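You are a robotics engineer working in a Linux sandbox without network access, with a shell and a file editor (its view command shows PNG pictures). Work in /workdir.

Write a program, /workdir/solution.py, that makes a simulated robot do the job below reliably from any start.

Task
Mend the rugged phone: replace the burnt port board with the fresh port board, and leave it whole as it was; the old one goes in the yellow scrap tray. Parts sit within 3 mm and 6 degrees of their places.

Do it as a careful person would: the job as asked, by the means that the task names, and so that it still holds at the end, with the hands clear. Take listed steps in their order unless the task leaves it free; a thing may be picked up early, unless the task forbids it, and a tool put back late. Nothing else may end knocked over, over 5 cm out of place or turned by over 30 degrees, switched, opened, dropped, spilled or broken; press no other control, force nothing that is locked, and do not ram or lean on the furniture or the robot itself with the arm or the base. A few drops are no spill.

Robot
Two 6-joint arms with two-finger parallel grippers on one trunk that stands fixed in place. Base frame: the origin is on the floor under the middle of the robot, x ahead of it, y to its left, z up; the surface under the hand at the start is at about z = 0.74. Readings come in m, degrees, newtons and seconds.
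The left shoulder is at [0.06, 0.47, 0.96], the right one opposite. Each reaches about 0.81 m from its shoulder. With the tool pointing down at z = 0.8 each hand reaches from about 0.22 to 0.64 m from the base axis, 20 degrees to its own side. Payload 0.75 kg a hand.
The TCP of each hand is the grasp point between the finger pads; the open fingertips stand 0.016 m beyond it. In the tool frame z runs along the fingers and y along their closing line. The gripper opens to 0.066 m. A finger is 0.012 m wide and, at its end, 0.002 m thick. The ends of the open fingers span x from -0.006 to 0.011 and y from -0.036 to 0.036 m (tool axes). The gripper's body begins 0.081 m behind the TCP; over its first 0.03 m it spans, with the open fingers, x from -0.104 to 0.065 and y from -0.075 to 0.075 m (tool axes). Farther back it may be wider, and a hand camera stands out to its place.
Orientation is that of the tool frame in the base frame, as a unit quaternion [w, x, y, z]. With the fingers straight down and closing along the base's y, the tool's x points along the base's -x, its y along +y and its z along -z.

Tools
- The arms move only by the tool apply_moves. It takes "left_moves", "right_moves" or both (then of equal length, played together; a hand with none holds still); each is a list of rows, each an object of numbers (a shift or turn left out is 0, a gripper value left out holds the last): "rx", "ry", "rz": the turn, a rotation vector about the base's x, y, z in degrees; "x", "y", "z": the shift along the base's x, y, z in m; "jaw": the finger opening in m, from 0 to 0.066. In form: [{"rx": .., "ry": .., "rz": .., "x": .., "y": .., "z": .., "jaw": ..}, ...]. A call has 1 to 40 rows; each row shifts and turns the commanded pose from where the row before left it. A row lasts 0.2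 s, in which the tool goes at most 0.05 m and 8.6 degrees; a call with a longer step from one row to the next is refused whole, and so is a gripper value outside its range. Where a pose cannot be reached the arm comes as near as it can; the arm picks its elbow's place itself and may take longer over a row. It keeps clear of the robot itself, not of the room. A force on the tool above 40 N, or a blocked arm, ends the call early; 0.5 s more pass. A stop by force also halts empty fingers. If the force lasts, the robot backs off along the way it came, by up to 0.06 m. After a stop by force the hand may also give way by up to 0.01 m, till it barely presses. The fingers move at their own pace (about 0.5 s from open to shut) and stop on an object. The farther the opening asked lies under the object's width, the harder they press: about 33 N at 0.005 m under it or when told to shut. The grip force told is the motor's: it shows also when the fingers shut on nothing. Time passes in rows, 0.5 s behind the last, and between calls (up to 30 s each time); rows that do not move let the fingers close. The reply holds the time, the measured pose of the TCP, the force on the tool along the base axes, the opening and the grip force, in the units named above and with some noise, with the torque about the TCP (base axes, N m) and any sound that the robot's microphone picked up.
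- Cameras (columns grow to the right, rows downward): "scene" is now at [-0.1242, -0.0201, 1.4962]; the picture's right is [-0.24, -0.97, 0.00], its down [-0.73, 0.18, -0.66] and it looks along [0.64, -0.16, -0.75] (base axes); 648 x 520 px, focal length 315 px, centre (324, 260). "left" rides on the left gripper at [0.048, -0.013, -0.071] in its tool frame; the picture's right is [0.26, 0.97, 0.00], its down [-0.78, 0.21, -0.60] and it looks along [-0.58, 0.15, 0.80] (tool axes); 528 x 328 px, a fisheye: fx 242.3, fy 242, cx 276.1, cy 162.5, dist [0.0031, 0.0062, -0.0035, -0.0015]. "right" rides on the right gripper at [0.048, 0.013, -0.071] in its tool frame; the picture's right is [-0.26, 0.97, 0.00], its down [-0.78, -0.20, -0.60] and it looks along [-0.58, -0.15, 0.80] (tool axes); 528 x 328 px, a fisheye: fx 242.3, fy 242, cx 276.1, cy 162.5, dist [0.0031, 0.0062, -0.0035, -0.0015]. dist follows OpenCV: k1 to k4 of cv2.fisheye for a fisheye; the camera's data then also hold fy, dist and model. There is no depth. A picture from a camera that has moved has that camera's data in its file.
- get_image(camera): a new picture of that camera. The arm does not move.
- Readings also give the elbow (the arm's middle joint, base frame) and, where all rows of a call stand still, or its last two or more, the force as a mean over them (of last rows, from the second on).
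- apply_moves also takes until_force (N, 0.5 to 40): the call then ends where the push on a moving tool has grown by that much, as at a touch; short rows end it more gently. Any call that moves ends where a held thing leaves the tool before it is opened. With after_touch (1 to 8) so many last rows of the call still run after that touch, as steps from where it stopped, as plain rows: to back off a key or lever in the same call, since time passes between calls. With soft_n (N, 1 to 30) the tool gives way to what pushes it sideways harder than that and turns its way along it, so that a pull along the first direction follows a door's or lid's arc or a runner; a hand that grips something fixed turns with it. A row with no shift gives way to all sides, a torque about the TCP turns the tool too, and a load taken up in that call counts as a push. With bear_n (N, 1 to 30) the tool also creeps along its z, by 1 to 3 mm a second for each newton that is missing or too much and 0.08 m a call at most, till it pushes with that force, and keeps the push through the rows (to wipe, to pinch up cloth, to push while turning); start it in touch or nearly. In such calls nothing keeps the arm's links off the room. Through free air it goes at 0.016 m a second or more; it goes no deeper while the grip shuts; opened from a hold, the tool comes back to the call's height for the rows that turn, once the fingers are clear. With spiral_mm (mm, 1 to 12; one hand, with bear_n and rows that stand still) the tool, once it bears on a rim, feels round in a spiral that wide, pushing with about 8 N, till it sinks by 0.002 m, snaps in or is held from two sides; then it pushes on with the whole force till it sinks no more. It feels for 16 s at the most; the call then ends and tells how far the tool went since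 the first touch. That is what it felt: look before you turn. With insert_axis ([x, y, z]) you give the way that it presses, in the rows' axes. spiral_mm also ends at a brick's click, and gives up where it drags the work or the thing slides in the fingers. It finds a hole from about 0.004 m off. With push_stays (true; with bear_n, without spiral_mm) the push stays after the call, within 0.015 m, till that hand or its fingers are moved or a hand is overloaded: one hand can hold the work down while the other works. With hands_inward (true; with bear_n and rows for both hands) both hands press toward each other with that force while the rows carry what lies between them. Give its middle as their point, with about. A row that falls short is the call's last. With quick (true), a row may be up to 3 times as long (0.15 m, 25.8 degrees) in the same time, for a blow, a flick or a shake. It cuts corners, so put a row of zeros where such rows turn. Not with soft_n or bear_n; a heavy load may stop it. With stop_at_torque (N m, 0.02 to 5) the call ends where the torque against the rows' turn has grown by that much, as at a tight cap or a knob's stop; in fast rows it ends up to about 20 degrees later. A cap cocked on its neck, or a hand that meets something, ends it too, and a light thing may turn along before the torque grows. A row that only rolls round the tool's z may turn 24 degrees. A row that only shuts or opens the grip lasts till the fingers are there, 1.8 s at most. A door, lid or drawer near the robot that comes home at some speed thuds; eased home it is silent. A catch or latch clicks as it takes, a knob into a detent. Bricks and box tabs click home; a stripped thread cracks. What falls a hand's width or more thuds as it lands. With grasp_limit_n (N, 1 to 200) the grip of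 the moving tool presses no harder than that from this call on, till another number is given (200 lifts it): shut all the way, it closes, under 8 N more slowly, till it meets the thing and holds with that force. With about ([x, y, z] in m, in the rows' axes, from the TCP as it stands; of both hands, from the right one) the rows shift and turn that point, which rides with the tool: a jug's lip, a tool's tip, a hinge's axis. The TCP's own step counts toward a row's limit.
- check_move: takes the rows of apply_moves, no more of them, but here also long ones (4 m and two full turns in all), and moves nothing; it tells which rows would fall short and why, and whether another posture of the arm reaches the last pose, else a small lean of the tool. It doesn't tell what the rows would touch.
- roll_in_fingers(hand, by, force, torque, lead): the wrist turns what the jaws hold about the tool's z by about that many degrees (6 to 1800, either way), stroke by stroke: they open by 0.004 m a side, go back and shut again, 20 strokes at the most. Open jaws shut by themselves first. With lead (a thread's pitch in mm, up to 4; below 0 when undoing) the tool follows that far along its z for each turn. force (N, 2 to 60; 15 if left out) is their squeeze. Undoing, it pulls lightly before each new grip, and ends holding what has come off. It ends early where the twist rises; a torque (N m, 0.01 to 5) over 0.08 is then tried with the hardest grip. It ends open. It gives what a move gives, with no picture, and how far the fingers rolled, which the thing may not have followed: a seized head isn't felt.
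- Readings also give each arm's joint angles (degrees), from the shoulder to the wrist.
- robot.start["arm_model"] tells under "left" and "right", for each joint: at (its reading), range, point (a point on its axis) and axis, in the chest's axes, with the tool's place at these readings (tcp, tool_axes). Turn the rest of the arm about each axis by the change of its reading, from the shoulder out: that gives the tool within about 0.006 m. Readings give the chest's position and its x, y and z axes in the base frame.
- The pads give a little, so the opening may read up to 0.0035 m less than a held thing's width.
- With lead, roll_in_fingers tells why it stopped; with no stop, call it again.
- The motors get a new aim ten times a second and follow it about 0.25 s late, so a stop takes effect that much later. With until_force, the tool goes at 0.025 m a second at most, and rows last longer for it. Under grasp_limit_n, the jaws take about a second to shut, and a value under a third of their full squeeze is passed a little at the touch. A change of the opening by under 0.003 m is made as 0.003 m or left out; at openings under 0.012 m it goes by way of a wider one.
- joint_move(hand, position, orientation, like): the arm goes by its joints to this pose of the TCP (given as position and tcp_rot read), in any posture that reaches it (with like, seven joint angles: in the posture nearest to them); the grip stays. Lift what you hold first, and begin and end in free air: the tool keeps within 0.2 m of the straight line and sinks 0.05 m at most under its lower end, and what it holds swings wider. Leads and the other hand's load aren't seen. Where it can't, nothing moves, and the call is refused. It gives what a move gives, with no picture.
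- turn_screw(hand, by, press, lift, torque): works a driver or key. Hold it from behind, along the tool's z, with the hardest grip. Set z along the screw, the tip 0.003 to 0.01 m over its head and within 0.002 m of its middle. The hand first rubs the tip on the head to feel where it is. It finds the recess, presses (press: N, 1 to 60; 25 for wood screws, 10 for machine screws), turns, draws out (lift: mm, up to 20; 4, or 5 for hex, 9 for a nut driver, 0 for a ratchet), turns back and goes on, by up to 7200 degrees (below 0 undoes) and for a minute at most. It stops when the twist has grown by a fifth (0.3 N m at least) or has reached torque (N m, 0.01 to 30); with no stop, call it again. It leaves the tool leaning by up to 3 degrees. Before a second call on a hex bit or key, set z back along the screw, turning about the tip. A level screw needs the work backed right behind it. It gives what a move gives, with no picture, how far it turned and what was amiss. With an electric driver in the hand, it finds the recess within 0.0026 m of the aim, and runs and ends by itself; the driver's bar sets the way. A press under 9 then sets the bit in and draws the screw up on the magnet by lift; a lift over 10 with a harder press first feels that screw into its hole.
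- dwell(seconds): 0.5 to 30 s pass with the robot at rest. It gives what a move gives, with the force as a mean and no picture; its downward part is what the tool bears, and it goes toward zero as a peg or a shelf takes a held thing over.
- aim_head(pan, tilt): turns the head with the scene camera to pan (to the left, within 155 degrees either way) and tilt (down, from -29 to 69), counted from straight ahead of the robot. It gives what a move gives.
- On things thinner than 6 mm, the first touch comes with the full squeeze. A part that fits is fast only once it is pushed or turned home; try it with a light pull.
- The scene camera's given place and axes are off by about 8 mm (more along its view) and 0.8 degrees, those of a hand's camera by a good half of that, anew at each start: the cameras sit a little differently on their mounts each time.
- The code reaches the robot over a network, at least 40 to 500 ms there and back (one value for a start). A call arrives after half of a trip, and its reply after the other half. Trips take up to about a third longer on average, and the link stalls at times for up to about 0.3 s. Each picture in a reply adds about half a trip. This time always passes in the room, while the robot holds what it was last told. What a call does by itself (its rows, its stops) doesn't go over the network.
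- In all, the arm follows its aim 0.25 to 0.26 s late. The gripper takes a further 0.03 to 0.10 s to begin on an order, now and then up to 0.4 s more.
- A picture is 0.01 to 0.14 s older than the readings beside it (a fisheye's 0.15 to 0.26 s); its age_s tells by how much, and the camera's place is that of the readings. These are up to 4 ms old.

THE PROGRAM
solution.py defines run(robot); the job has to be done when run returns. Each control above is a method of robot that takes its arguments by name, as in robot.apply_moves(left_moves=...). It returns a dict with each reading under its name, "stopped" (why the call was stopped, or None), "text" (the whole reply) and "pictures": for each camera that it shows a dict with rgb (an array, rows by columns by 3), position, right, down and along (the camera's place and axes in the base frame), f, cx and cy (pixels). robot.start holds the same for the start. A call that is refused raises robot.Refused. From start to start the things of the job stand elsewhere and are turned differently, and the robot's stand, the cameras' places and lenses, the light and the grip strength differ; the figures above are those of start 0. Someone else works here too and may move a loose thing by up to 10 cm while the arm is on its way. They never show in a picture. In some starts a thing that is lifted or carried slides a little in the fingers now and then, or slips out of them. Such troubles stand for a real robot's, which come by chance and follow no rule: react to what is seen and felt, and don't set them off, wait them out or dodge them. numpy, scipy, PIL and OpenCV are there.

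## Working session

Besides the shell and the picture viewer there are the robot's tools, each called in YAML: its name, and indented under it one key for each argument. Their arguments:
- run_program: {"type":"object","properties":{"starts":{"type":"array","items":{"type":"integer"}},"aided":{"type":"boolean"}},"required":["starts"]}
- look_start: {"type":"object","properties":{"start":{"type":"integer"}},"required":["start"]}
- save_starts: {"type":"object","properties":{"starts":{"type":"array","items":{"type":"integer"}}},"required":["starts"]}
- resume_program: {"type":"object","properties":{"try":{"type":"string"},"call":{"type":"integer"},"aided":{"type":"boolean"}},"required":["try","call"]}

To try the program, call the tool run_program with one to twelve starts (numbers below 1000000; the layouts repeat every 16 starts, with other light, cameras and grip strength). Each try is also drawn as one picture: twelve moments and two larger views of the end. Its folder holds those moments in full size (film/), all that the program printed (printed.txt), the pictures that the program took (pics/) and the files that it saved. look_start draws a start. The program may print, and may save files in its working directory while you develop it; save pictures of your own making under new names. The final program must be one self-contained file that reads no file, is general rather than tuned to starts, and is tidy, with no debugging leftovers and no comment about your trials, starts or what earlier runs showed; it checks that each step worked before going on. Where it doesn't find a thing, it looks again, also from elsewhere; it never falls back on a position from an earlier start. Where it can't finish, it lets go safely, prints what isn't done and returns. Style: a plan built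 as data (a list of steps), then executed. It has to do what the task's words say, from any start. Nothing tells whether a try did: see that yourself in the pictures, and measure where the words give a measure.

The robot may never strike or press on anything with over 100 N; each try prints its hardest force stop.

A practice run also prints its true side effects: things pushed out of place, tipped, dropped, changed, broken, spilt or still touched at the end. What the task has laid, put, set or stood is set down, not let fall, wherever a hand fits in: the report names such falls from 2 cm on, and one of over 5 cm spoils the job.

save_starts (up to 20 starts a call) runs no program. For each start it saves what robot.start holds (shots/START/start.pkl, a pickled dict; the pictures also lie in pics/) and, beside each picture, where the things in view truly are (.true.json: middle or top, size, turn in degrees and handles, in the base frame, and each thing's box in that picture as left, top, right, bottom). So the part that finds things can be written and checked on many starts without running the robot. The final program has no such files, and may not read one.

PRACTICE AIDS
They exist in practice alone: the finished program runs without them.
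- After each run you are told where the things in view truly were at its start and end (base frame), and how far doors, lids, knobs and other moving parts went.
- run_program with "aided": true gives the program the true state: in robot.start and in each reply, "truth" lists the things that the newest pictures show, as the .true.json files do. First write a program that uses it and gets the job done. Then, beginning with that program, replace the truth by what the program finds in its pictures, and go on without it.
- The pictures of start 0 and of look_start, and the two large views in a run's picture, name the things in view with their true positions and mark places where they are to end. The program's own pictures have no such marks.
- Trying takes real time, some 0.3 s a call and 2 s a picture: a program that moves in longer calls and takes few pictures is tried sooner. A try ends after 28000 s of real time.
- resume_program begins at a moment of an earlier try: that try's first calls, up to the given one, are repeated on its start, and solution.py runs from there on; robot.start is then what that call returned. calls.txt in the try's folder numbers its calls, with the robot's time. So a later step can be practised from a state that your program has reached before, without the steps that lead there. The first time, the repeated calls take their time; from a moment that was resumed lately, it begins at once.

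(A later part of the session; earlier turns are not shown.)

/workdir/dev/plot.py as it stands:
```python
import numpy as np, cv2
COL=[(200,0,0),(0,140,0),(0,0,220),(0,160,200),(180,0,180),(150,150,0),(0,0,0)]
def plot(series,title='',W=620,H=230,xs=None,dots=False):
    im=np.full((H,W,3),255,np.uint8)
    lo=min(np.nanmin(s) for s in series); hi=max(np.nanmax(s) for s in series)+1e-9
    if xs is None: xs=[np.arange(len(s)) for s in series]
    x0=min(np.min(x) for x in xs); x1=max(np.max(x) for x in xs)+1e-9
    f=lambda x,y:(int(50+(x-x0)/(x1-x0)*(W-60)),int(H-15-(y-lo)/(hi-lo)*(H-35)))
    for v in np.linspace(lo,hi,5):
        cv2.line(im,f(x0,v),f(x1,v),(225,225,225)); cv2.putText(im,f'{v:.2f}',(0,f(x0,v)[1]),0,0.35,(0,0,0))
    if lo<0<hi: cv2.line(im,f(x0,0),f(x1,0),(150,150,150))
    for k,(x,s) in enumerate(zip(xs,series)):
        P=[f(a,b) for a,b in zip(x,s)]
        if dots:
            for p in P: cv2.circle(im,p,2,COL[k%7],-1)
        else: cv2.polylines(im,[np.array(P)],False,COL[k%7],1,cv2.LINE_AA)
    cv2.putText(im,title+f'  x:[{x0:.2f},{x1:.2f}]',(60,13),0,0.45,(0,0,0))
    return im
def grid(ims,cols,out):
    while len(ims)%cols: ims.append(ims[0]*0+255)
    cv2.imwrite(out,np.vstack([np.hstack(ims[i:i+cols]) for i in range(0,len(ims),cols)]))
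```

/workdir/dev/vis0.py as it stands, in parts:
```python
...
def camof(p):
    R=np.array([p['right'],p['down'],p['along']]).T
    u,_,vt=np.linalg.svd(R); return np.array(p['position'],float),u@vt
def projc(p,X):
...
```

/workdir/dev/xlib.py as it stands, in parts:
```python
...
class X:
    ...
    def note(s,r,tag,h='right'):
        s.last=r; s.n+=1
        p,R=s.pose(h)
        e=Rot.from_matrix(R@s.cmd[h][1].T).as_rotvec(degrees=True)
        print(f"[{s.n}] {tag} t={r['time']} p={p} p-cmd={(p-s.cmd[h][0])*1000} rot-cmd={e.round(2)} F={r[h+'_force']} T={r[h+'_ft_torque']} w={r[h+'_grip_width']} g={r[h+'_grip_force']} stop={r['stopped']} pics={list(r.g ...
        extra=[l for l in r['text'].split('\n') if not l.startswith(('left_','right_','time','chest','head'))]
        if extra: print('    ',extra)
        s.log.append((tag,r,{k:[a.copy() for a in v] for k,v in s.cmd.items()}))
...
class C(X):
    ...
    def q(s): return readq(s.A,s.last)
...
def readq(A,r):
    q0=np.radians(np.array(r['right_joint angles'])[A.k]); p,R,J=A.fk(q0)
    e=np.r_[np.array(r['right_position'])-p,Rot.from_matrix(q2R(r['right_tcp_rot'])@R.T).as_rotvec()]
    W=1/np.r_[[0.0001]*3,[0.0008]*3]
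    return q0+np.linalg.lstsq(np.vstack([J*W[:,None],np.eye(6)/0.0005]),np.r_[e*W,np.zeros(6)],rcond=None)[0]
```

View /tmp/a.png

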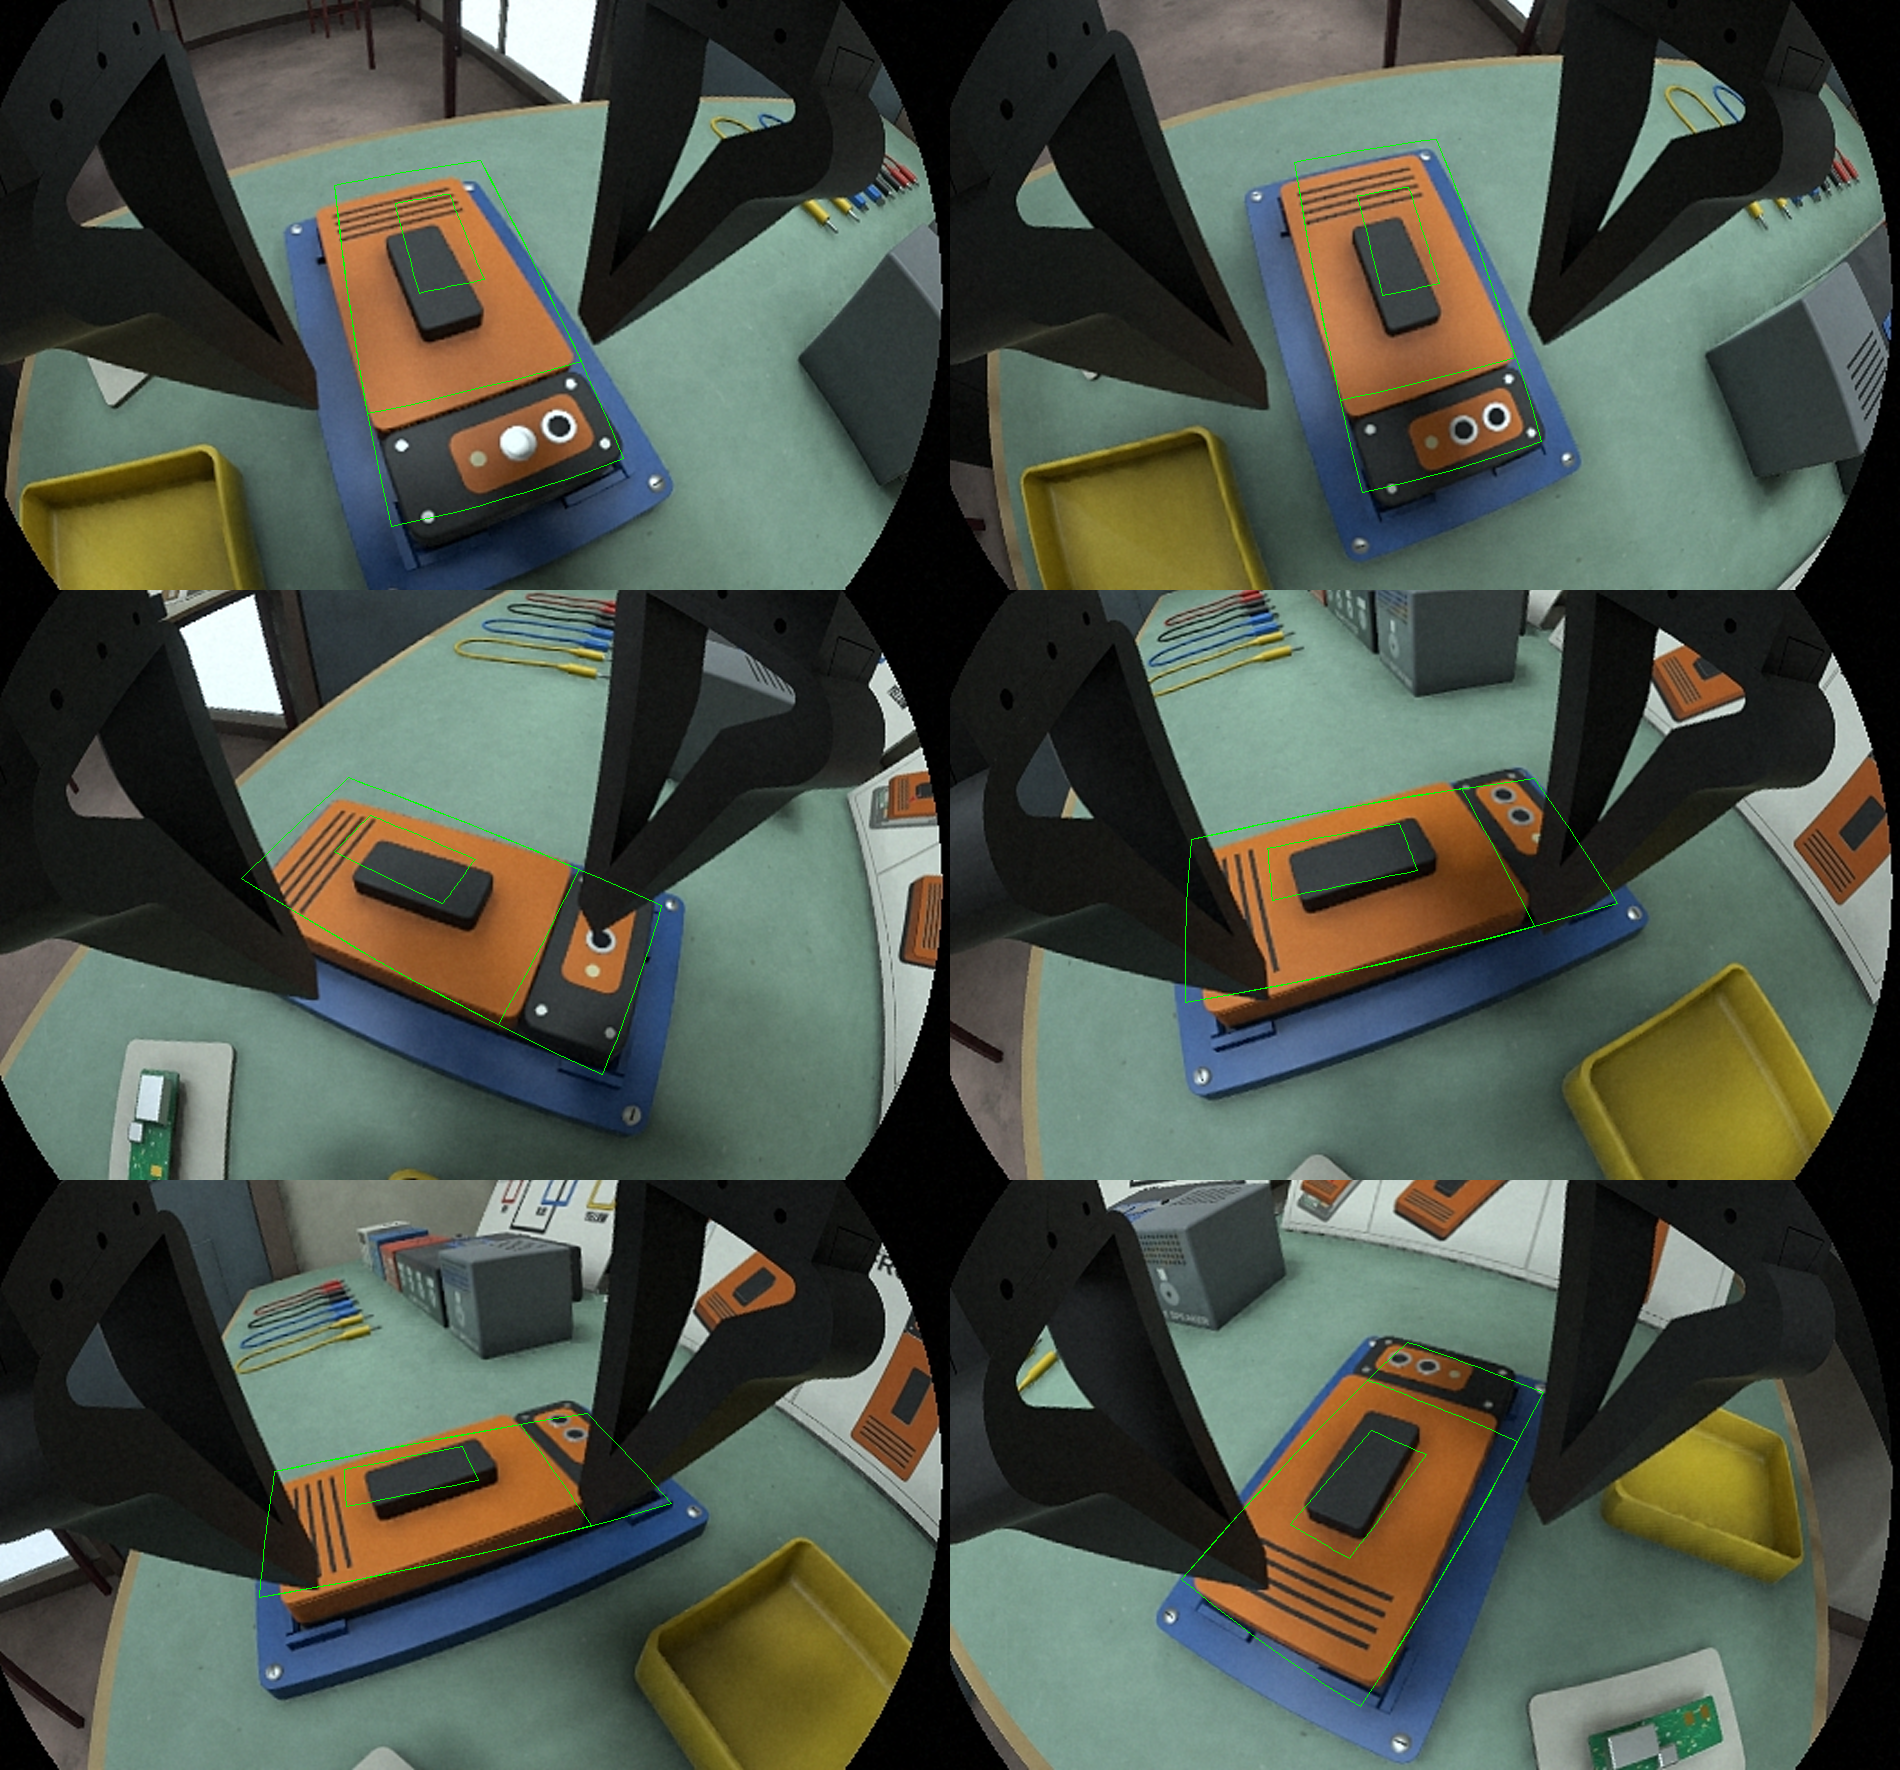

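```bash
cd /workdir; mkdir -p src; cat > src/a_geom.py <<'EOF'
import cv2
import numpy as np
from scipy.spatial.transform import Rotation

MM = 0.001
DEG = np.pi / 180


# ---------------------------------------------------------------- poses

def pose(position=(0, 0, 0), rotation=None):
    """A rigid pose as a 4 x 4 matrix."""
    out = np.eye(4)
    out[:3, 3] = position
    if rotation is not None:
        out[:3, :3] = rotation
    return out


def turn(axis, degrees):
    return Rotation.from_euler(axis, degrees, degrees=True).as_matrix()


def flat_pose(x, y, z, yaw=0.0):
    return pose((x, y, z), turn("z", yaw))


def inverse(t):
    return pose(-t[:3, :3].T @ t[:3, 3], t[:3, :3].T)


def apply(t, points):
    return np.asarray(points) @ t[:3, :3].T + t[:3, 3]


def nudge(step):
    """The pose of a shift and a rotation vector, six numbers in all."""
    return pose(step[:3], Rotation.from_rotvec(step[3:]).as_matrix())


def as_step(t):
    return np.r_[t[:3, 3], Rotation.from_matrix(t[:3, :3]).as_rotvec()]


def gap(target, actual):
    """Shift and rotation vector, along the outer axes, from one pose to another."""
    rotation = Rotation.from_matrix(target[:3, :3] @ actual[:3, :3].T)
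    return np.r_[target[:3, 3] - actual[:3, 3], rotation.as_rotvec()]


def shifted(t, step):
    """A pose shifted along the outer axes and, with six numbers, turned about them."""
    rotation = t[:3, :3] if len(step) == 3 else nudge(step)[:3, :3] @ t[:3, :3]
    return pose(t[:3, 3] + step[:3], rotation)


def yaw_of(t):
    return np.degrees(np.arctan2(t[1, 0], t[0, 0]))


def tilt_of(t):
    return np.degrees(np.arccos(np.clip(t[2, 2], -1, 1)))


def wrap(degrees):
    return (degrees + 180) % 360 - 180


def spread(shift_mm, turn_deg):
    """Standard deviations of a pose; each argument is one number or three."""
    return np.r_[np.broadcast_to(shift_mm, 3) * MM, np.broadcast_to(turn_deg, 3) * DEG]

EOF
cat > src/b_vision.py <<'EOF'

# ---------------------------------------------------------------- pictures

class View:
    """One picture with its lens and the camera's pose."""

    def __init__(self, picture):
        self.rgb = np.ascontiguousarray(picture["rgb"])
        self.focal = np.array([picture["f"], picture.get("fy", picture["f"])])
        self.centre = np.array([picture["cx"], picture["cy"]])
        self.dist = picture.get("dist") if picture.get("model") == "fisheye" else None
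        axes = np.array([picture["right"], picture["down"], picture["along"]]).T
        self.told = pose(picture["position"], Rotation.from_matrix(axes).as_matrix())
        self.pose = self.told.copy()
        self.tone = np.log(self.rgb.astype(np.float32) + DARK_LEVEL)
        self.clear = np.ones(self.rgb.shape[:2], np.uint8)
        if self.dist is not None:
            v, u = np.indices(self.clear.shape)
            self.clear[np.hypot(u - self.centre[0], v - self.centre[1]) > LENS_CIRCLE] = 0

    def _bend(self, angle):
        k, a2 = self.dist, angle * angle
        return 1 + a2 * (k[0] + a2 * (k[1] + a2 * (k[2] + a2 * k[3])))

    def pixels(self, points):
        """Pixels of points given in the camera's frame."""
        xy, z = points[..., :2], points[..., 2:]
        if self.dist is None:
            return self.centre + self.focal * xy / np.maximum(z, 1e-6)
        radius = np.linalg.norm(xy, axis=-1, keepdims=True) + 1e-12
        angle = np.arctan2(radius, z)
        return self.centre + self.focal * xy / radius * angle * self._bend(angle)

    def project(self, points):
        return self.pixels(apply(inverse(self.pose), points))

    def rays(self, pixels):
        """Unit directions of pixels, in the camera's frame."""
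        xy = (np.asarray(pixels, float) - self.centre) / self.focal
        radius = np.linalg.norm(xy, axis=-1, keepdims=True) + 1e-12
        angle = np.arctan(radius) if self.dist is None else radius
        for _ in range(0 if self.dist is None else 4):
            angle = radius / self._bend(angle)
        return np.concatenate([np.sin(angle) * xy / radius, np.cos(angle)], -1)

    def on_level(self, pixels, z):
        """Where the rays of pixels meet the level at height z."""
        rays = self.rays(pixels) @ self.pose[:3, :3].T
        return self.pose[:3, 3] + rays * (z - self.pose[2, 3]) / np.minimum(rays[..., 2:], -1e-3)

    def sees(self, pixels):
        return sample(self.clear, pixels, cv2.INTER_NEAREST) > 0


def sample(image, pixels, mode=cv2.INTER_LINEAR):
    """The image's values at an array of pixel places; zero outside of it."""
    flat = np.asarray(pixels, np.float32).reshape(-1, 2)
    padded = np.zeros(((len(flat) // 1024 + 1) * 1024, 2), np.float32)
    padded[:len(flat)] = flat
    values = cv2.remap(image, padded.reshape(-1, 1024, 2), None, mode)
    values = values.reshape(len(padded), *image.shape[2:])[:len(flat)]
    return values.reshape(*np.shape(pixels)[:-1], *image.shape[2:])


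# ---------------------------------------------------------------- shapes and their edges

def outline(width, length, radius, counts):
    """Points and tangents round a rectangle with rounded corners."""
    points, tangents = [], []
    half = np.array([width, length]) / 2
    for side in range(4):
        out = np.array([np.cos(side * np.pi / 2), np.sin(side * np.pi / 2)]).round()
        along = np.array([-out[1], out[0]])
        run = abs(along) @ half - radius
        for s in (np.arange(counts[side % 2]) + 0.5) / max(counts[side % 2], 1) * 2 - 1:
            points.append(out * half + along * run * s)
            tangents.append(along)
        for a in (np.arange(counts[2]) + 0.5) / max(counts[2], 1) * np.pi / 2:
            points.append((out + along) * (half - radius) + radius * (out * np.cos(a) + along * np.sin(a)))
            tangents.append(along * np.cos(a) - out * np.sin(a))
    return np.array(points), np.array(tangents)


class Shape:
    """A solid built of upright blocks: x, y, width, length, corner radius, bottom, top (mm), colour."""

    def __init__(self, blocks, spacing=2.0, counts=None):
        self.blocks = np.array([block[:7] for block in blocks], float) * MM
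        self.colours = np.array([COLOURS[block[7]] for block in blocks], float)
        self.counts = counts or [
            [int(round(run / spacing)) for run in (b[3] - 2 * b[4], b[2] - 2 * b[4], b[4] * np.pi / 2)]
            for b in blocks]
        points, tangents, owners = [], [], []
        for index, (x, y, width, length, radius, bottom, top) in enumerate(self.blocks):
            if "plain" in blocks[index][8:]:
                continue
            ring, along = outline(width, length, radius, self.counts[index])
            for z in (top, bottom) if "foot" in blocks[index][8:] else (top,):
                points.append(np.c_[ring + (x, y), np.full(len(ring), z)])
                tangents.append(np.c_[along, np.zeros(len(ring))])
                owners.append(np.full(len(ring), index))
        self.points, self.tangents, self.owners = map(np.concatenate, (points, tangents, owners))

    def cast(self, origin, rays):
        """Distance and colour of what each ray meets first."""
        x, y, width, length, radius, bottom, top = self.blocks.T
        half = np.c_[width, length, top - bottom] / 2
        start = origin - np.c_[x, y, (top + bottom) / 2]
        rays = np.where(abs(rays) < 1e-9, 1e-9, rays)
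        middle, reach = -start / rays[:, None], half / abs(rays)[:, None]
        enter, leave = middle - reach, (middle + reach).min(-1)
        depth, level = enter.max(-1), enter.argmax(-1) == 2
        depth[(depth > leave) | (leave < 0)] = np.inf
        i, j = np.nonzero(np.isfinite(depth))
        hit = start[j, :2] + rays[i, :2] * depth[i, j, None]
        inner = half[j, :2] - radius[j, None]
        corner = (abs(hit) > inner).all(1) & (np.linalg.norm(abs(hit) - inner, axis=1) > radius[j])
        i, j, off = i[corner], j[corner], (hit - np.sign(hit) * inner)[corner]
        a, b = (rays[i, :2] ** 2).sum(1), (off * rays[i, :2]).sum(1)
        root = b * b - a * ((off ** 2).sum(1) - radius[j] ** 2)
        farther = depth[i, j] - (b + np.sqrt(np.maximum(root, 0))) / a
        depth[i, j] = np.where((root > 0) & (b < 0) & (farther < leave[i, j]), farther, np.inf)
        level[i, j] = False
        rows, first = np.arange(len(rays)), depth.argmin(1)
        return depth[rows, first], self.colours[first] * np.where(level[rows, first], 1, SIDE_SHADE)[:, None]


class Body:
    """A shape at a pose in the work frame."""

    def __init__(self, shape, at):
        self.shape, self.pose = shape, at


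def cast(view, bodies, pixels):
    """Distance and colour that the bodies, or the bench behind them, show at some pixels."""
    rays = view.rays(pixels)
    depth, colour = np.full(len(rays), np.inf), np.tile(np.array(COLOURS["bench"], float), (len(rays), 1))
    for body in bodies:
        camera = inverse(body.pose) @ view.pose
        d, c = body.shape.cast(camera[:3, 3], rays @ camera[:3, :3].T)
        colour[d < depth] = c[d < depth]
        depth = np.minimum(depth, d)
    return depth, colour


class Edges:
    """The edge points of a body that a view should show, with the step in colour across each."""

    def __init__(self, view, body, bodies):
        local = inverse(view.pose) @ body.pose
        points = apply(local, body.shape.points)
        pixels = view.pixels(points)
        index = np.nonzero(view.sees(pixels))[0]
        points, pixels = points[index], pixels[index]
        along = view.pixels(points + body.shape.tangents[index] @ local[:3, :3].T * 0.1 * MM) - pixels
        normals = along[:, ::-1] * (1, -1) / (np.linalg.norm(along, axis=1, keepdims=True) + 1e-12)
        depth, colour = cast(view, bodies, np.vstack([pixels, pixels + normals, pixels - normals]))
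        tones = np.log(colour + DARK_LEVEL).reshape(3, -1, 3)
        steps = (tones[1] - tones[2]) @ COLOUR_WEIGHT
        size = np.linalg.norm(steps, axis=1)
        keep = (depth[:len(index)] > np.linalg.norm(points, axis=1) - 0.3 * MM) & (size > FAINT_STEP)
        self.index, self.pixels, self.normals = index[keep], pixels[keep], normals[keep]
        self.points = body.shape.points[self.index]
        self.sizes = size[keep]
        self.filters = (steps[keep] / size[keep, None]) @ COLOUR_WEIGHT

    def find(self, view, reach):
        """Seek each edge along its normal; notes its place and how strong it is there."""
        offsets = np.arange(-2 * reach - 4, 2 * reach + 5) / 2
        across = self.pixels[:, None] + offsets[:, None] * self.normals[:, None]
        along = self.normals[:, None, ::-1] * (1, -1)
        tones = sum(sample(view.tone, across + s * along) for s in (-1, 0, 1)) / 3
        line = np.einsum("nkc,nc->nk", tones, self.filters)
        clear = view.sees(across)
        rise = (line[:, 4:] + line[:, 3:-1] - line[:, 1:-3] - line[:, :-4]) * 0.75
        rise[~(clear[:, 4:] & clear[:, :-4])] = 0
        offsets = offsets[2:-2]
        peak = (rise[:, 1:-1] >= rise[:, 2:]) & (rise[:, 1:-1] > rise[:, :-2])
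        merit = np.minimum(rise[:, 1:-1] / self.sizes[:, None], 0.8) * (1 - 0.4 * abs(offsets[1:-1]) / reach)
        rows, best = np.arange(len(rise)), np.where(peak, merit, -1).argmax(1) + 1
        low, top, high = rise[rows, best - 1], rise[rows, best], rise[rows, best + 1]
        fine = np.clip((high - low) / np.maximum(2 * (2 * top - low - high), 1e-6), -1, 1) / 2
        self.targets = self.pixels + (offsets[best] + fine)[:, None] * self.normals
        strong = peak[rows, best - 1] & (top > 0.2 * self.sizes) & (top > FAINT_STEP / 2)
        self.weights = strong * np.clip(top / 0.5, 0, 1)

    def errors(self, view, body):
        return ((view.project(apply(body.pose, self.points)) - self.targets) * self.normals).sum(1)


def slopes(view, local, points, normals):
    """How far points move along their normals in the picture as their frame is nudged."""
    seen = apply(local, points)
    pixels = view.pixels(seen)
    rates = np.stack([((view.pixels(seen + axis * 1e-6) - pixels) * normals).sum(1) / 1e-6
                      for axis in local[:3, :3].T], 1)
    return np.c_[rates, np.cross(points, rates)]


def fit(view, bodies, loose, reaches=(6, 4, 2, 2)):
    """Move the camera and bodies in loose, each within its spread, till the edges meet the picture's.

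    Returns, for each body, the share of its edge points that agree and the number in sight.
    """
    things = list(loose)
    priors = [thing.pose.copy() for thing in things]
    sigma = np.concatenate([np.maximum(loose[thing], 1e-7) for thing in things])
    for reach in reaches:
        edges = {body: Edges(view, body, bodies) for body in bodies}
        for e in edges.values():
            e.find(view, reach)
        for width in (reach, reach / 2, max(reach / 3, 0.8), max(reach / 4, 0.6)):
            matrix = np.diag(sigma ** -2)
            vector = np.concatenate([as_step(inverse(p) @ t.pose) for p, t in zip(priors, things)]) / sigma ** 2
            for body, e in edges.items():
                errors = e.errors(view, body)
                rows = np.zeros((len(errors), len(sigma)))
                local = inverse(view.pose) @ body.pose
                for k, thing in enumerate(things):
                    if thing is body:
                        rows[:, 6 * k:6 * k + 6] = slopes(view, local, e.points, e.normals)
                    elif thing is view:
                        rows[:, 6 * k:6 * k + 6] = -slopes(view, np.eye(4), apply(local, e.points), e.normals)
                weights = e.weights / (1 + (errors / width) ** 2) ** 2 / EDGE_NOISE ** 2
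                matrix += rows.T @ (rows * weights[:, None])
                vector += rows.T @ (errors * weights)
            for thing, step in zip(things, -np.linalg.solve(matrix, vector).reshape(-1, 6)):
                thing.pose = thing.pose @ nudge(step)
    agree = {body: (abs(e.errors(view, body)) < 1.2) & (e.weights > 0) for body, e in edges.items()}
    return {body: (a.sum() / max(len(a), 1), len(a)) for body, a in agree.items()}


def edge_scores(view, edges, pixels, blur):
    """How well the picture shows these edges at each of several sets of pixel places."""
    tone = cv2.GaussianBlur(view.tone, (0, 0), blur)
    step = edges.normals * blur * 1.3
    rise = np.einsum("knc,nc->kn", sample(tone, pixels + step) - sample(tone, pixels - step), edges.filters)
    clear = view.sees(pixels + 1.5 * step) & view.sees(pixels - 1.5 * step)
    return (np.clip(rise / edges.sizes, -0.3, 0.6) * clear).sum(1)

EOF
cat > src/c_model.py <<'EOF'

DARK_LEVEL = 15.0
LENS_CIRCLE = 264
SIDE_SHADE = 0.5
FAINT_STEP = 0.16
EDGE_NOISE = 1.0
COLOUR_WEIGHT = np.eye(3) - 0.5 / 3
COLOURS = {"bench": (120, 150, 130), "blue": (60, 80, 130), "black": (45, 47, 48), "orange": (200, 105, 45), "steel": (175, 180, 180),
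           "green": (25, 95, 50), "gold": (190, 150, 60), "rest": (165, 165, 160), "yellow": (170, 145, 20)}
HOLDER = [(0, 0, 106, 190, 6, 0, 10, "blue", "foot")] + [(sx * 46, sy * 88, 7, 7, 3.5, 10, 10.5, "steel") for sx in (-1, 1) for sy in (-1, 1)]
PHONE = [(0, 0, 76, 160, 7, 10, 17, "black", "foot"), (0, -61.5, 76, 37, 7, 17, 28, "black")]
COVER = [(0, 0, 76, 122, 5, 0, 12.5, "orange", "foot"), (0, 0, 22, 50, 4, 12.5, 22, "black", "foot")]
EOF
cat > dev/dv.py <<'EOF'
import sys,pickle,glob,time; sys.path.insert(0,'/workdir/dev')
from plot import *
for f in ('a_geom','c_model','b_vision'): exec(open(f'/workdir/src/{f}.py').read())
np.set_printoptions(precision=3, suppress=True, linewidth=170)
def draw(view,bodies,sc=2,crop=None,dots=True,gamma=1.0,flip=True):
    im=(255*(view.rgb[...,::-1]/255.)**gamma).astype(np.uint8)
    im=cv2.resize(im,None,fx=sc,fy=sc,interpolation=cv2.INTER_CUBIC)
    if dots:
      for b in bodies:
        e=Edges(view,b,bodies); e.find(view,2); er=e.errors(view,b)
        for p,w,r in zip(e.pixels,e.weights,er):
            cv2.circle(im,tuple((((p+0.5)*sc-0.5)*16).round().astype(int)),14,(0,255,0) if w>0 and abs(r)<0.7 else (0,255,255) if w>0 and abs(r)<1.2 else (255,0,255),-1,cv2.LINE_AA,4)
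    if crop is not None:
        x0,y0,x1,y1=[int(c*sc) for c in crop]; im=im[y0:y1,x0:x1]
    return np.ascontiguousarray(im[::-1,::-1]) if flip else im
def ortho(view,T,xr,yr,z,res=0.15,gamma=1.0,step=10):
    xs=np.arange(xr[0],xr[1],res); ys=np.arange(yr[1],yr[0],-res)
    X,Y=np.meshgrid(xs,ys); P=apply(T,np.stack([X,Y,X*0+z],-1)*MM)
    im=sample(view.rgb,view.project(P),cv2.INTER_CUBIC)[...,::-1]
    im=np.ascontiguousarray((255*(im/255.)**gamma).astype(np.uint8))
    for x in range(int(np.ceil(xr[0]/step))*step,int(xr[1]),step):
        u=int(round((x-xr[0])/res)); cv2.putText(im,str(x),(u+2,12),0,0.4,(0,255,255)); cv2.line(im,(u,0),(u,8),(0,255,255))
        for y in range(int(np.ceil(yr[0]/step))*step,int(yr[1]),step):
            v=int(round((yr[1]-y)/res)); cv2.putText(im,str(y),(2,v-2),0,0.4,(0,255,255)); cv2.drawMarker(im,(u,v),(0,255,255),0,5)
    return im
def logviews(path):
    out=[]; last=None
    for tag,r,c in pickle.load(open(path,'rb')):
        if 'right_position' in r: last=r
        if 'pictures' in r and 'right' in r['pictures'] and 'right_position' not in r:
            v=View(r['pictures']['right']); v.read=last; v.tag=tag; v.truth=r.get('truth'); out.append(v)
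    return out
def snap(view,bodies,rng=40,blur=2.5):
    """coarse: turn the camera so that the edges meet"""
    sh=np.stack(np.meshgrid(np.arange(-rng,rng+1,2),np.arange(-rng,rng+1,2)),-1).reshape(-1,1,2)
    sc=0;px=[]
    for b in bodies:
        e=Edges(view,b,bodies); sc=sc+edge_scores(view,e,e.pixels+sh,blur); px.append(e.pixels)
    m=np.vstack(px).mean(0); a,b=view.rays(m+sh[sc.argmax(),0]),view.rays(m)
    view.pose=view.pose@nudge(np.r_[0,0,0,np.cross(a,b)])
EOF
cat > /tmp/an.py <<'EOF'
exec(open('/workdir/dev/dv.py').read())
V=logviews('/workdir/runs/005_start0/log.pkl')[:7]+logviews('/workdir/runs/003_start0/log.pkl')[10:12]
W=flat_pose(0.5,-0.135,0.74)
B=[Body(Shape(HOLDER),W),Body(Shape(PHONE),W),Body(Shape(COVER),W@flat_pose(0,0.019,0.017))]
ims=[]
for v in V:
    t=time.time(); snap(v,B); q=fit(v,B,{v:spread(20,6)},(10,8,6,4,3,2)); d=gap(v.pose,v.told)
    print(d[:3]*1e3,d[3:]/DEG,[np.round(x,2) for x in q.values()],time.time()-t)
    ims.append(draw(v,B,1.8))
pickle.dump([v.pose for v in V],open('/tmp/poses.pkl','wb'))
grid([ims[i] for i in (0,2,5,7)],2,'/tmp/a.png')
EOF
python3 /tmp/an.py
```

```text
[  0.436  -3.365 -11.605] [ 5.483  1.397 -4.575] [array([  0.53, 295.  ]), array([  0.44, 147.  ]), array([  0.52, 297.  ])] 0.16820859909057617
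[-0.511 -5.791 -6.291] [ 4.73  0.91 -5.39] [array([  0.23, 292.  ]), array([  0.65, 109.  ]), array([  0.69, 298.  ])] 0.16585588455200195
[ -8.292  -3.468 -10.66 ] [ 5.729 -2.747 -5.083] [array([  0.23, 293.  ]), array([  0.4, 245. ]), array([  0.63, 359.  ])] 0.18243670463562012
[-6.528 -4.211 -7.644] [ 4.333 -3.79  -4.126] [array([  0.24, 285.  ]), array([  0.45, 246.  ]), array([  0.63, 349.  ])] 0.18672800064086914
[-4.385 -3.037 -8.799] [ 5.343 -3.153 -3.717] [array([  0.2, 286. ]), array([  0.46, 249.  ]), array([  0.68, 351.  ])] 0.16627001762390137
[9.737 7.978 1.869] [ 0.77   2.204 -6.632] [array([  0.26, 337.  ]), array([  0.83, 287.  ]), array([  0.67, 390.  ])] 0.21416521072387695
[-3.006  5.746 -3.887] [-0.618 -4.059 -4.173] [array([  0.45, 257.  ]), array([  0.65, 140.  ]), array([  0.28, 312.  ])] 0.15980815887451172
[ 9.593 -2.182 14.963] [ 4.559 -1.298 -5.501] [array([  0.14, 338.  ]), array([  0.48, 109.  ]), array([  0.7, 285. ])] 0.1875474452972412
[-4.368 -0.68  -2.403] [ 3.304  1.356 -6.472] [array([  0.18, 248.  ]), array([  0.76, 297.  ]), array([  0.69, 353.  ])] 0.2134244441986084
```

View /tmp/a.png

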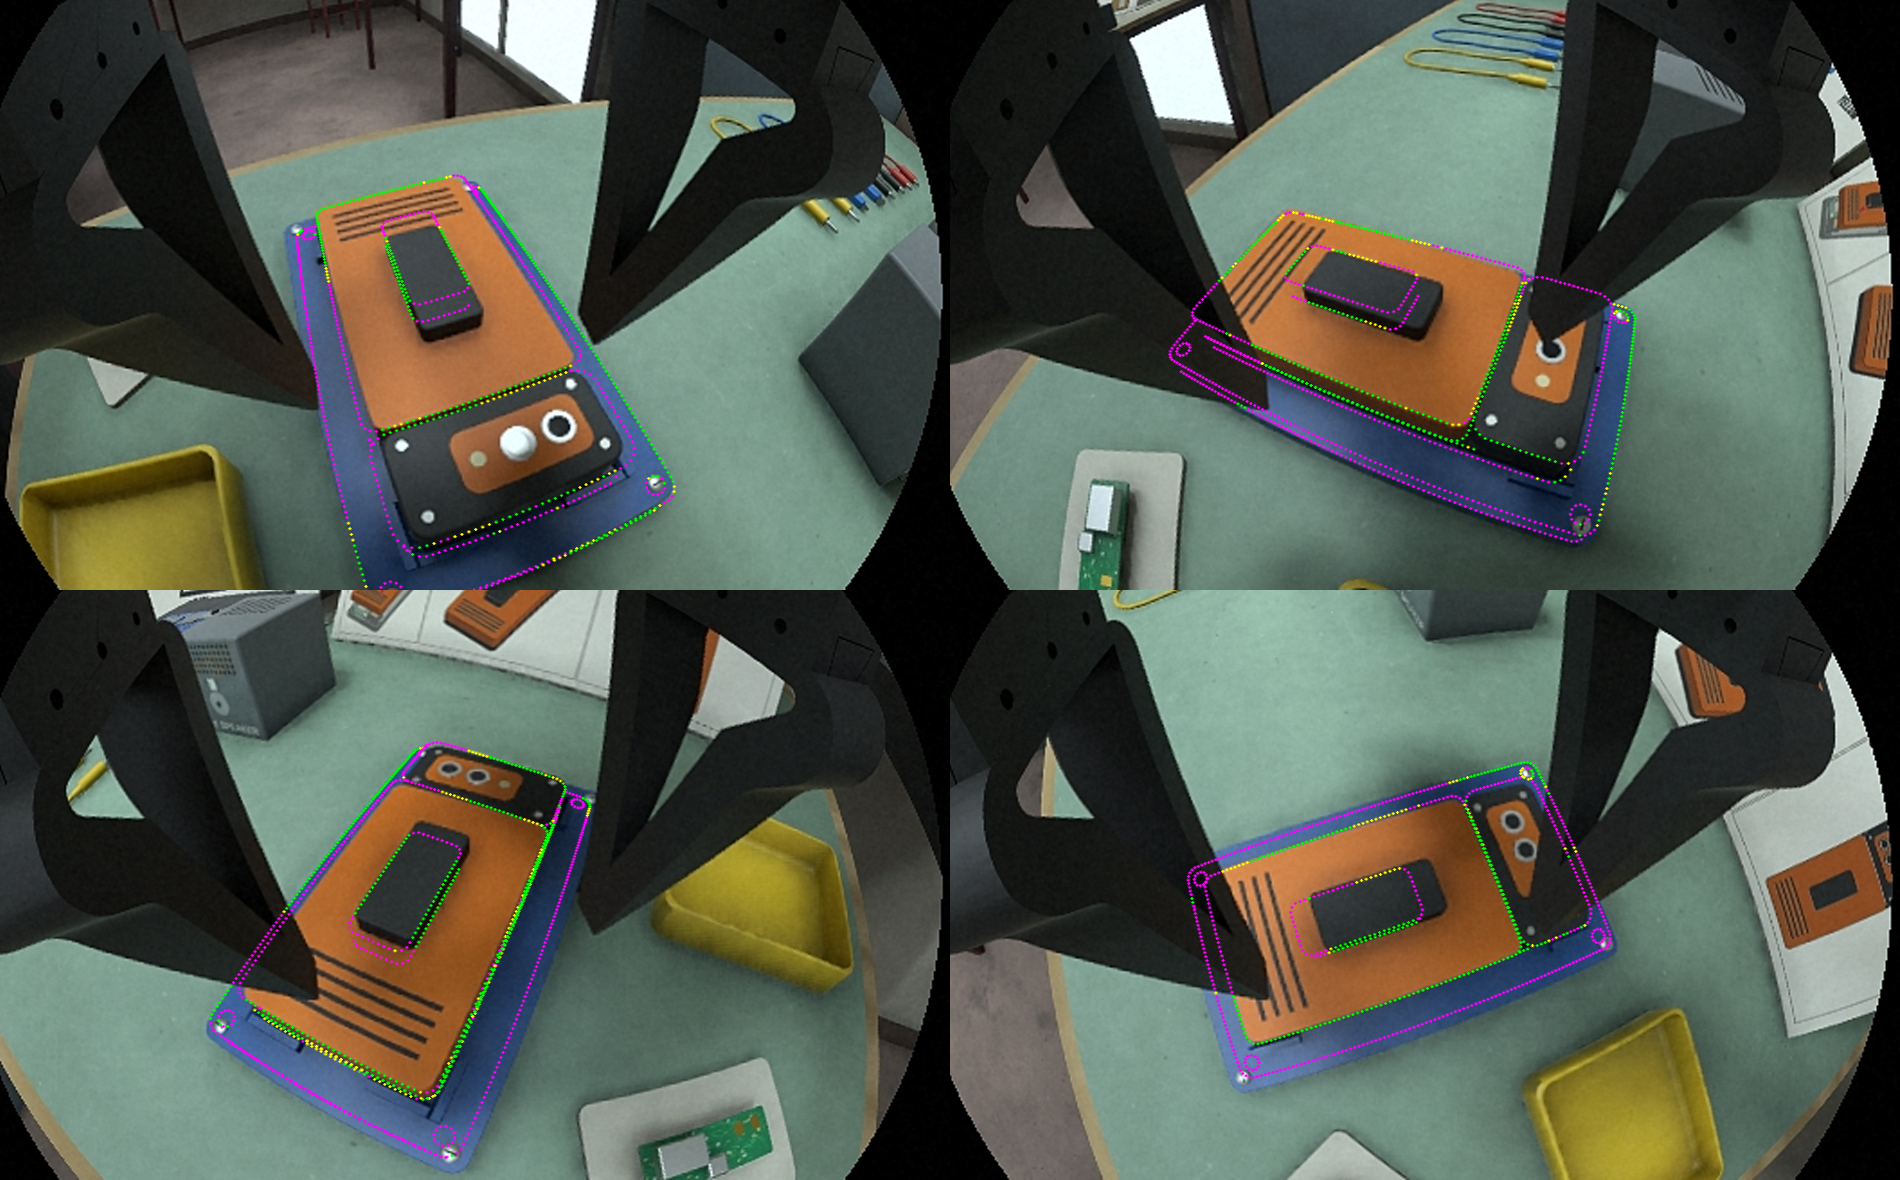

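```bash
cd /workdir; cat >> dev/dv.py <<'EOF'
from scipy.optimize import least_squares
def bundle(V,build,P,free,reaches=(8,5,3,2,2),verbose=True):
    """build(P,counts)-> {name:(blocks)}; each view has .scene(P)-> list of (name,pose). Fits P[free] and camera poses."""
    for reach in reaches:
        S={n:Shape(b) for n,b in build(P).items()}
        obs=[]
        for v in V:
            names=[n for n,_ in v.scene(P)]; B=[Body(S[n],T) for n,T in v.scene(P)]
            if not getattr(v,'fixed',False): fit(v,B,{v:spread(20,6)},(reach,))
            o=[]
            for b in B:
                e=Edges(v,b,B); e.find(v,reach); o.append(e)
            obs.append(o)
        def res(P,poses):
            S2={n:Shape(b,counts=S[n].counts) for n,b in build(P).items()}
            out=[]
            for v,o,T in zip(V,obs,poses):
                Ti=inverse(T)
                out.append(np.concatenate([((v.pixels(apply(Ti@Tb,S2[n].points[e.index]))-e.targets)*e.normals).sum(1) for (n,Tb),e in zip(v.scene(P),o)]))
            return out
        w0=[np.concatenate([e.weights for e in o]) for o in obs]
        for width in (reach,reach/2,max(reach/3,.7),max(reach/4,.5)):
            poses=[v.pose for v in V]; r0=res(P,poses); JP=[]
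            for k in free:
                Q=dict(P); Q[k]+=0.01; JP.append([(a-b)/0.01 for a,b in zip(res(Q,poses),r0)])
            JC=[]
            for k in range(6):
                d=np.zeros(6); d[k]=1e-5; JC.append([(a-b)/1e-5 for a,b in zip(res(P,[T@nudge(d) for T in poses]),r0)])
            n=len(free); N=n+6*len(V); H=np.diag(np.r_[np.full(n,0.3),np.tile(spread(20,6)**-2.,len(V))]); g=np.zeros(N)
            for i,v in enumerate(V):
                J=np.array([j[i] for j in JP]+[j[i]*(0 if getattr(v,'fixed',False) else 1) for j in JC]).T; w=w0[i]/(1+(r0[i]/width)**2)**2; ix=np.r_[np.arange(n),n+6*i+np.arange(6)]
                H[np.ix_(ix,ix)]+=J.T@(J*w[:,None]); g[ix]+=J.T@(w*r0[i])
            d=-np.linalg.solve(H,g)
            for k,x in zip(free,d): P[k]+=x
            for i,v in enumerate(V): v.pose=v.pose@nudge(d[n+6*i:n+6*i+6])
        r=np.concatenate(r0); w=np.concatenate(w0)>0
        if verbose: print('reach',reach,'median',np.median(abs(r[w])).round(3),'inl',((abs(r)<0.7)&w).mean().round(3))
    sd=np.sqrt(np.diag(np.linalg.inv(H)))
    print(', '.join(f'{k}={P[k]:.2f}±{s:.2f}' for k,s in zip(free,sd)))
    return P
def bodies_of(v,build,P):
    S={n:Shape(b) for n,b in build(P).items()}; return [Body(S[n],T) for n,T in v.scene(P)]
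EOF
cat > /tmp/an.py <<'EOF'
exec(open('/workdir/dev/dv.py').read())
V=logviews('/workdir/runs/005_start0/log.pkl')[:7]+logviews('/workdir/runs/003_start0/log.pkl')[10:12]
W=flat_pose(0.5,-0.135,0.74)
P=dict(hw=112,hl=196,hr=6,hz=10,hz0=0,sx=49,sy=91,sd=7,pr=7,iy=-61.5,il=37,iz=28,ir=7,cr=5,cz=12.5,gy=-7,gw=22,gl=50,gr=4,gz=22,cw=76,cl=122,cy=19)
def build(P):
    g=type('o',(),P)
    return dict(holder=[(0,0,g.hw,g.hl,g.hr,g.hz0,g.hz,'blue','foot')]+[(a*g.sx,b*g.sy,g.sd,g.sd,g.sd/2,g.hz,g.hz+0.5,'steel') for a in(-1,1) for b in(-1,1)],
      phone=[(0,0,76,160,g.pr,10,17,'black','foot'),(0,g.iy,76,g.il,g.ir,17,g.iz,'black')],
      cover=[(0,g.cy,g.cw,g.cl,g.cr,0,g.cz,'orange','foot'),(0,19+g.gy,g.gw,g.gl,g.gr,g.cz,g.gz,'black','foot')])
for v,T in zip(V,pickle.load(open('/tmp/poses.pkl','rb'))):
    v.pose=T; v.scene=lambda P:[('holder',W),('phone',W),('cover',W@flat_pose(0,0,0.017))]
    g=cv2.GaussianBlur(v.rgb.max(2),(0,0),1)
P=bundle(V,build,P,[k for k in P if k not in('cw','cl','cy','hz0')],(10,8,6,4,3,2))
pickle.dump([v.pose for v in V],open('/tmp/poses2.pkl','wb'))
for v in V:
    d=gap(v.pose,v.told); print(d[:3]*1e3,d[3:]/DEG)
ims=[ortho(V[8],W,(-60,60),(-102,-20),28,gamma=0.7),ortho(V[8],W,(-60,60),(-102,-20),13,gamma=0.7),ortho(V[5],W,(-60,60),(20,102),29.5,gamma=0.7),ortho(V[5],W,(-60,60),(20,102),13,gamma=0.7)]
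grid(ims,2,'/tmp/a.png')
EOF
python3 /tmp/an.py
```

```text
reach 10 median 0.282 inl 0.717
reach 8 median 0.226 inl 0.772
reach 6 median 0.219 inl 0.773
reach 4 median 0.213 inl 0.781
reach 3 median 0.212 inl 0.779
reach 2 median 0.204 inl 0.781
hw=115.78±0.10, hl=200.14±0.19, hr=6.59±0.39, hz=10.03±0.12, sx=50.85±0.14, sy=93.07±0.16, sd=6.05±0.21, pr=1.54±0.75, iy=-60.91±0.20, il=40.27±0.42, iz=27.81±0.17, ir=9.40±0.51, cr=5.89±0.27, cz=13.54±0.13, gy=-7.81±0.08, gw=23.12±0.08, gl=51.15±0.14, gr=3.24±0.31, gz=22.25±0.14
[-9.472  0.19  -0.256] [ 2.734 -1.214 -6.147]
[-9.958  1.225 -0.922] [ 2.477 -2.157 -5.569]
[-7.648  4.948  1.741] [ 2.557 -0.926 -6.217]
[-4.016  6.397  3.154] [ 2.536 -1.066 -6.112]
[-5.804  6.883  3.789] [ 4.25  -0.666 -5.476]
[-0.215  5.395  3.648] [ 2.059 -1.261 -6.036]
[1.69  2.394 9.153] [ 2.653 -2.453 -5.55 ]
[ 2.171  8.963 13.957] [ 1.492 -3.789 -5.333]
[-9.459  0.209  0.494] [ 2.326 -1.091 -6.405]
```

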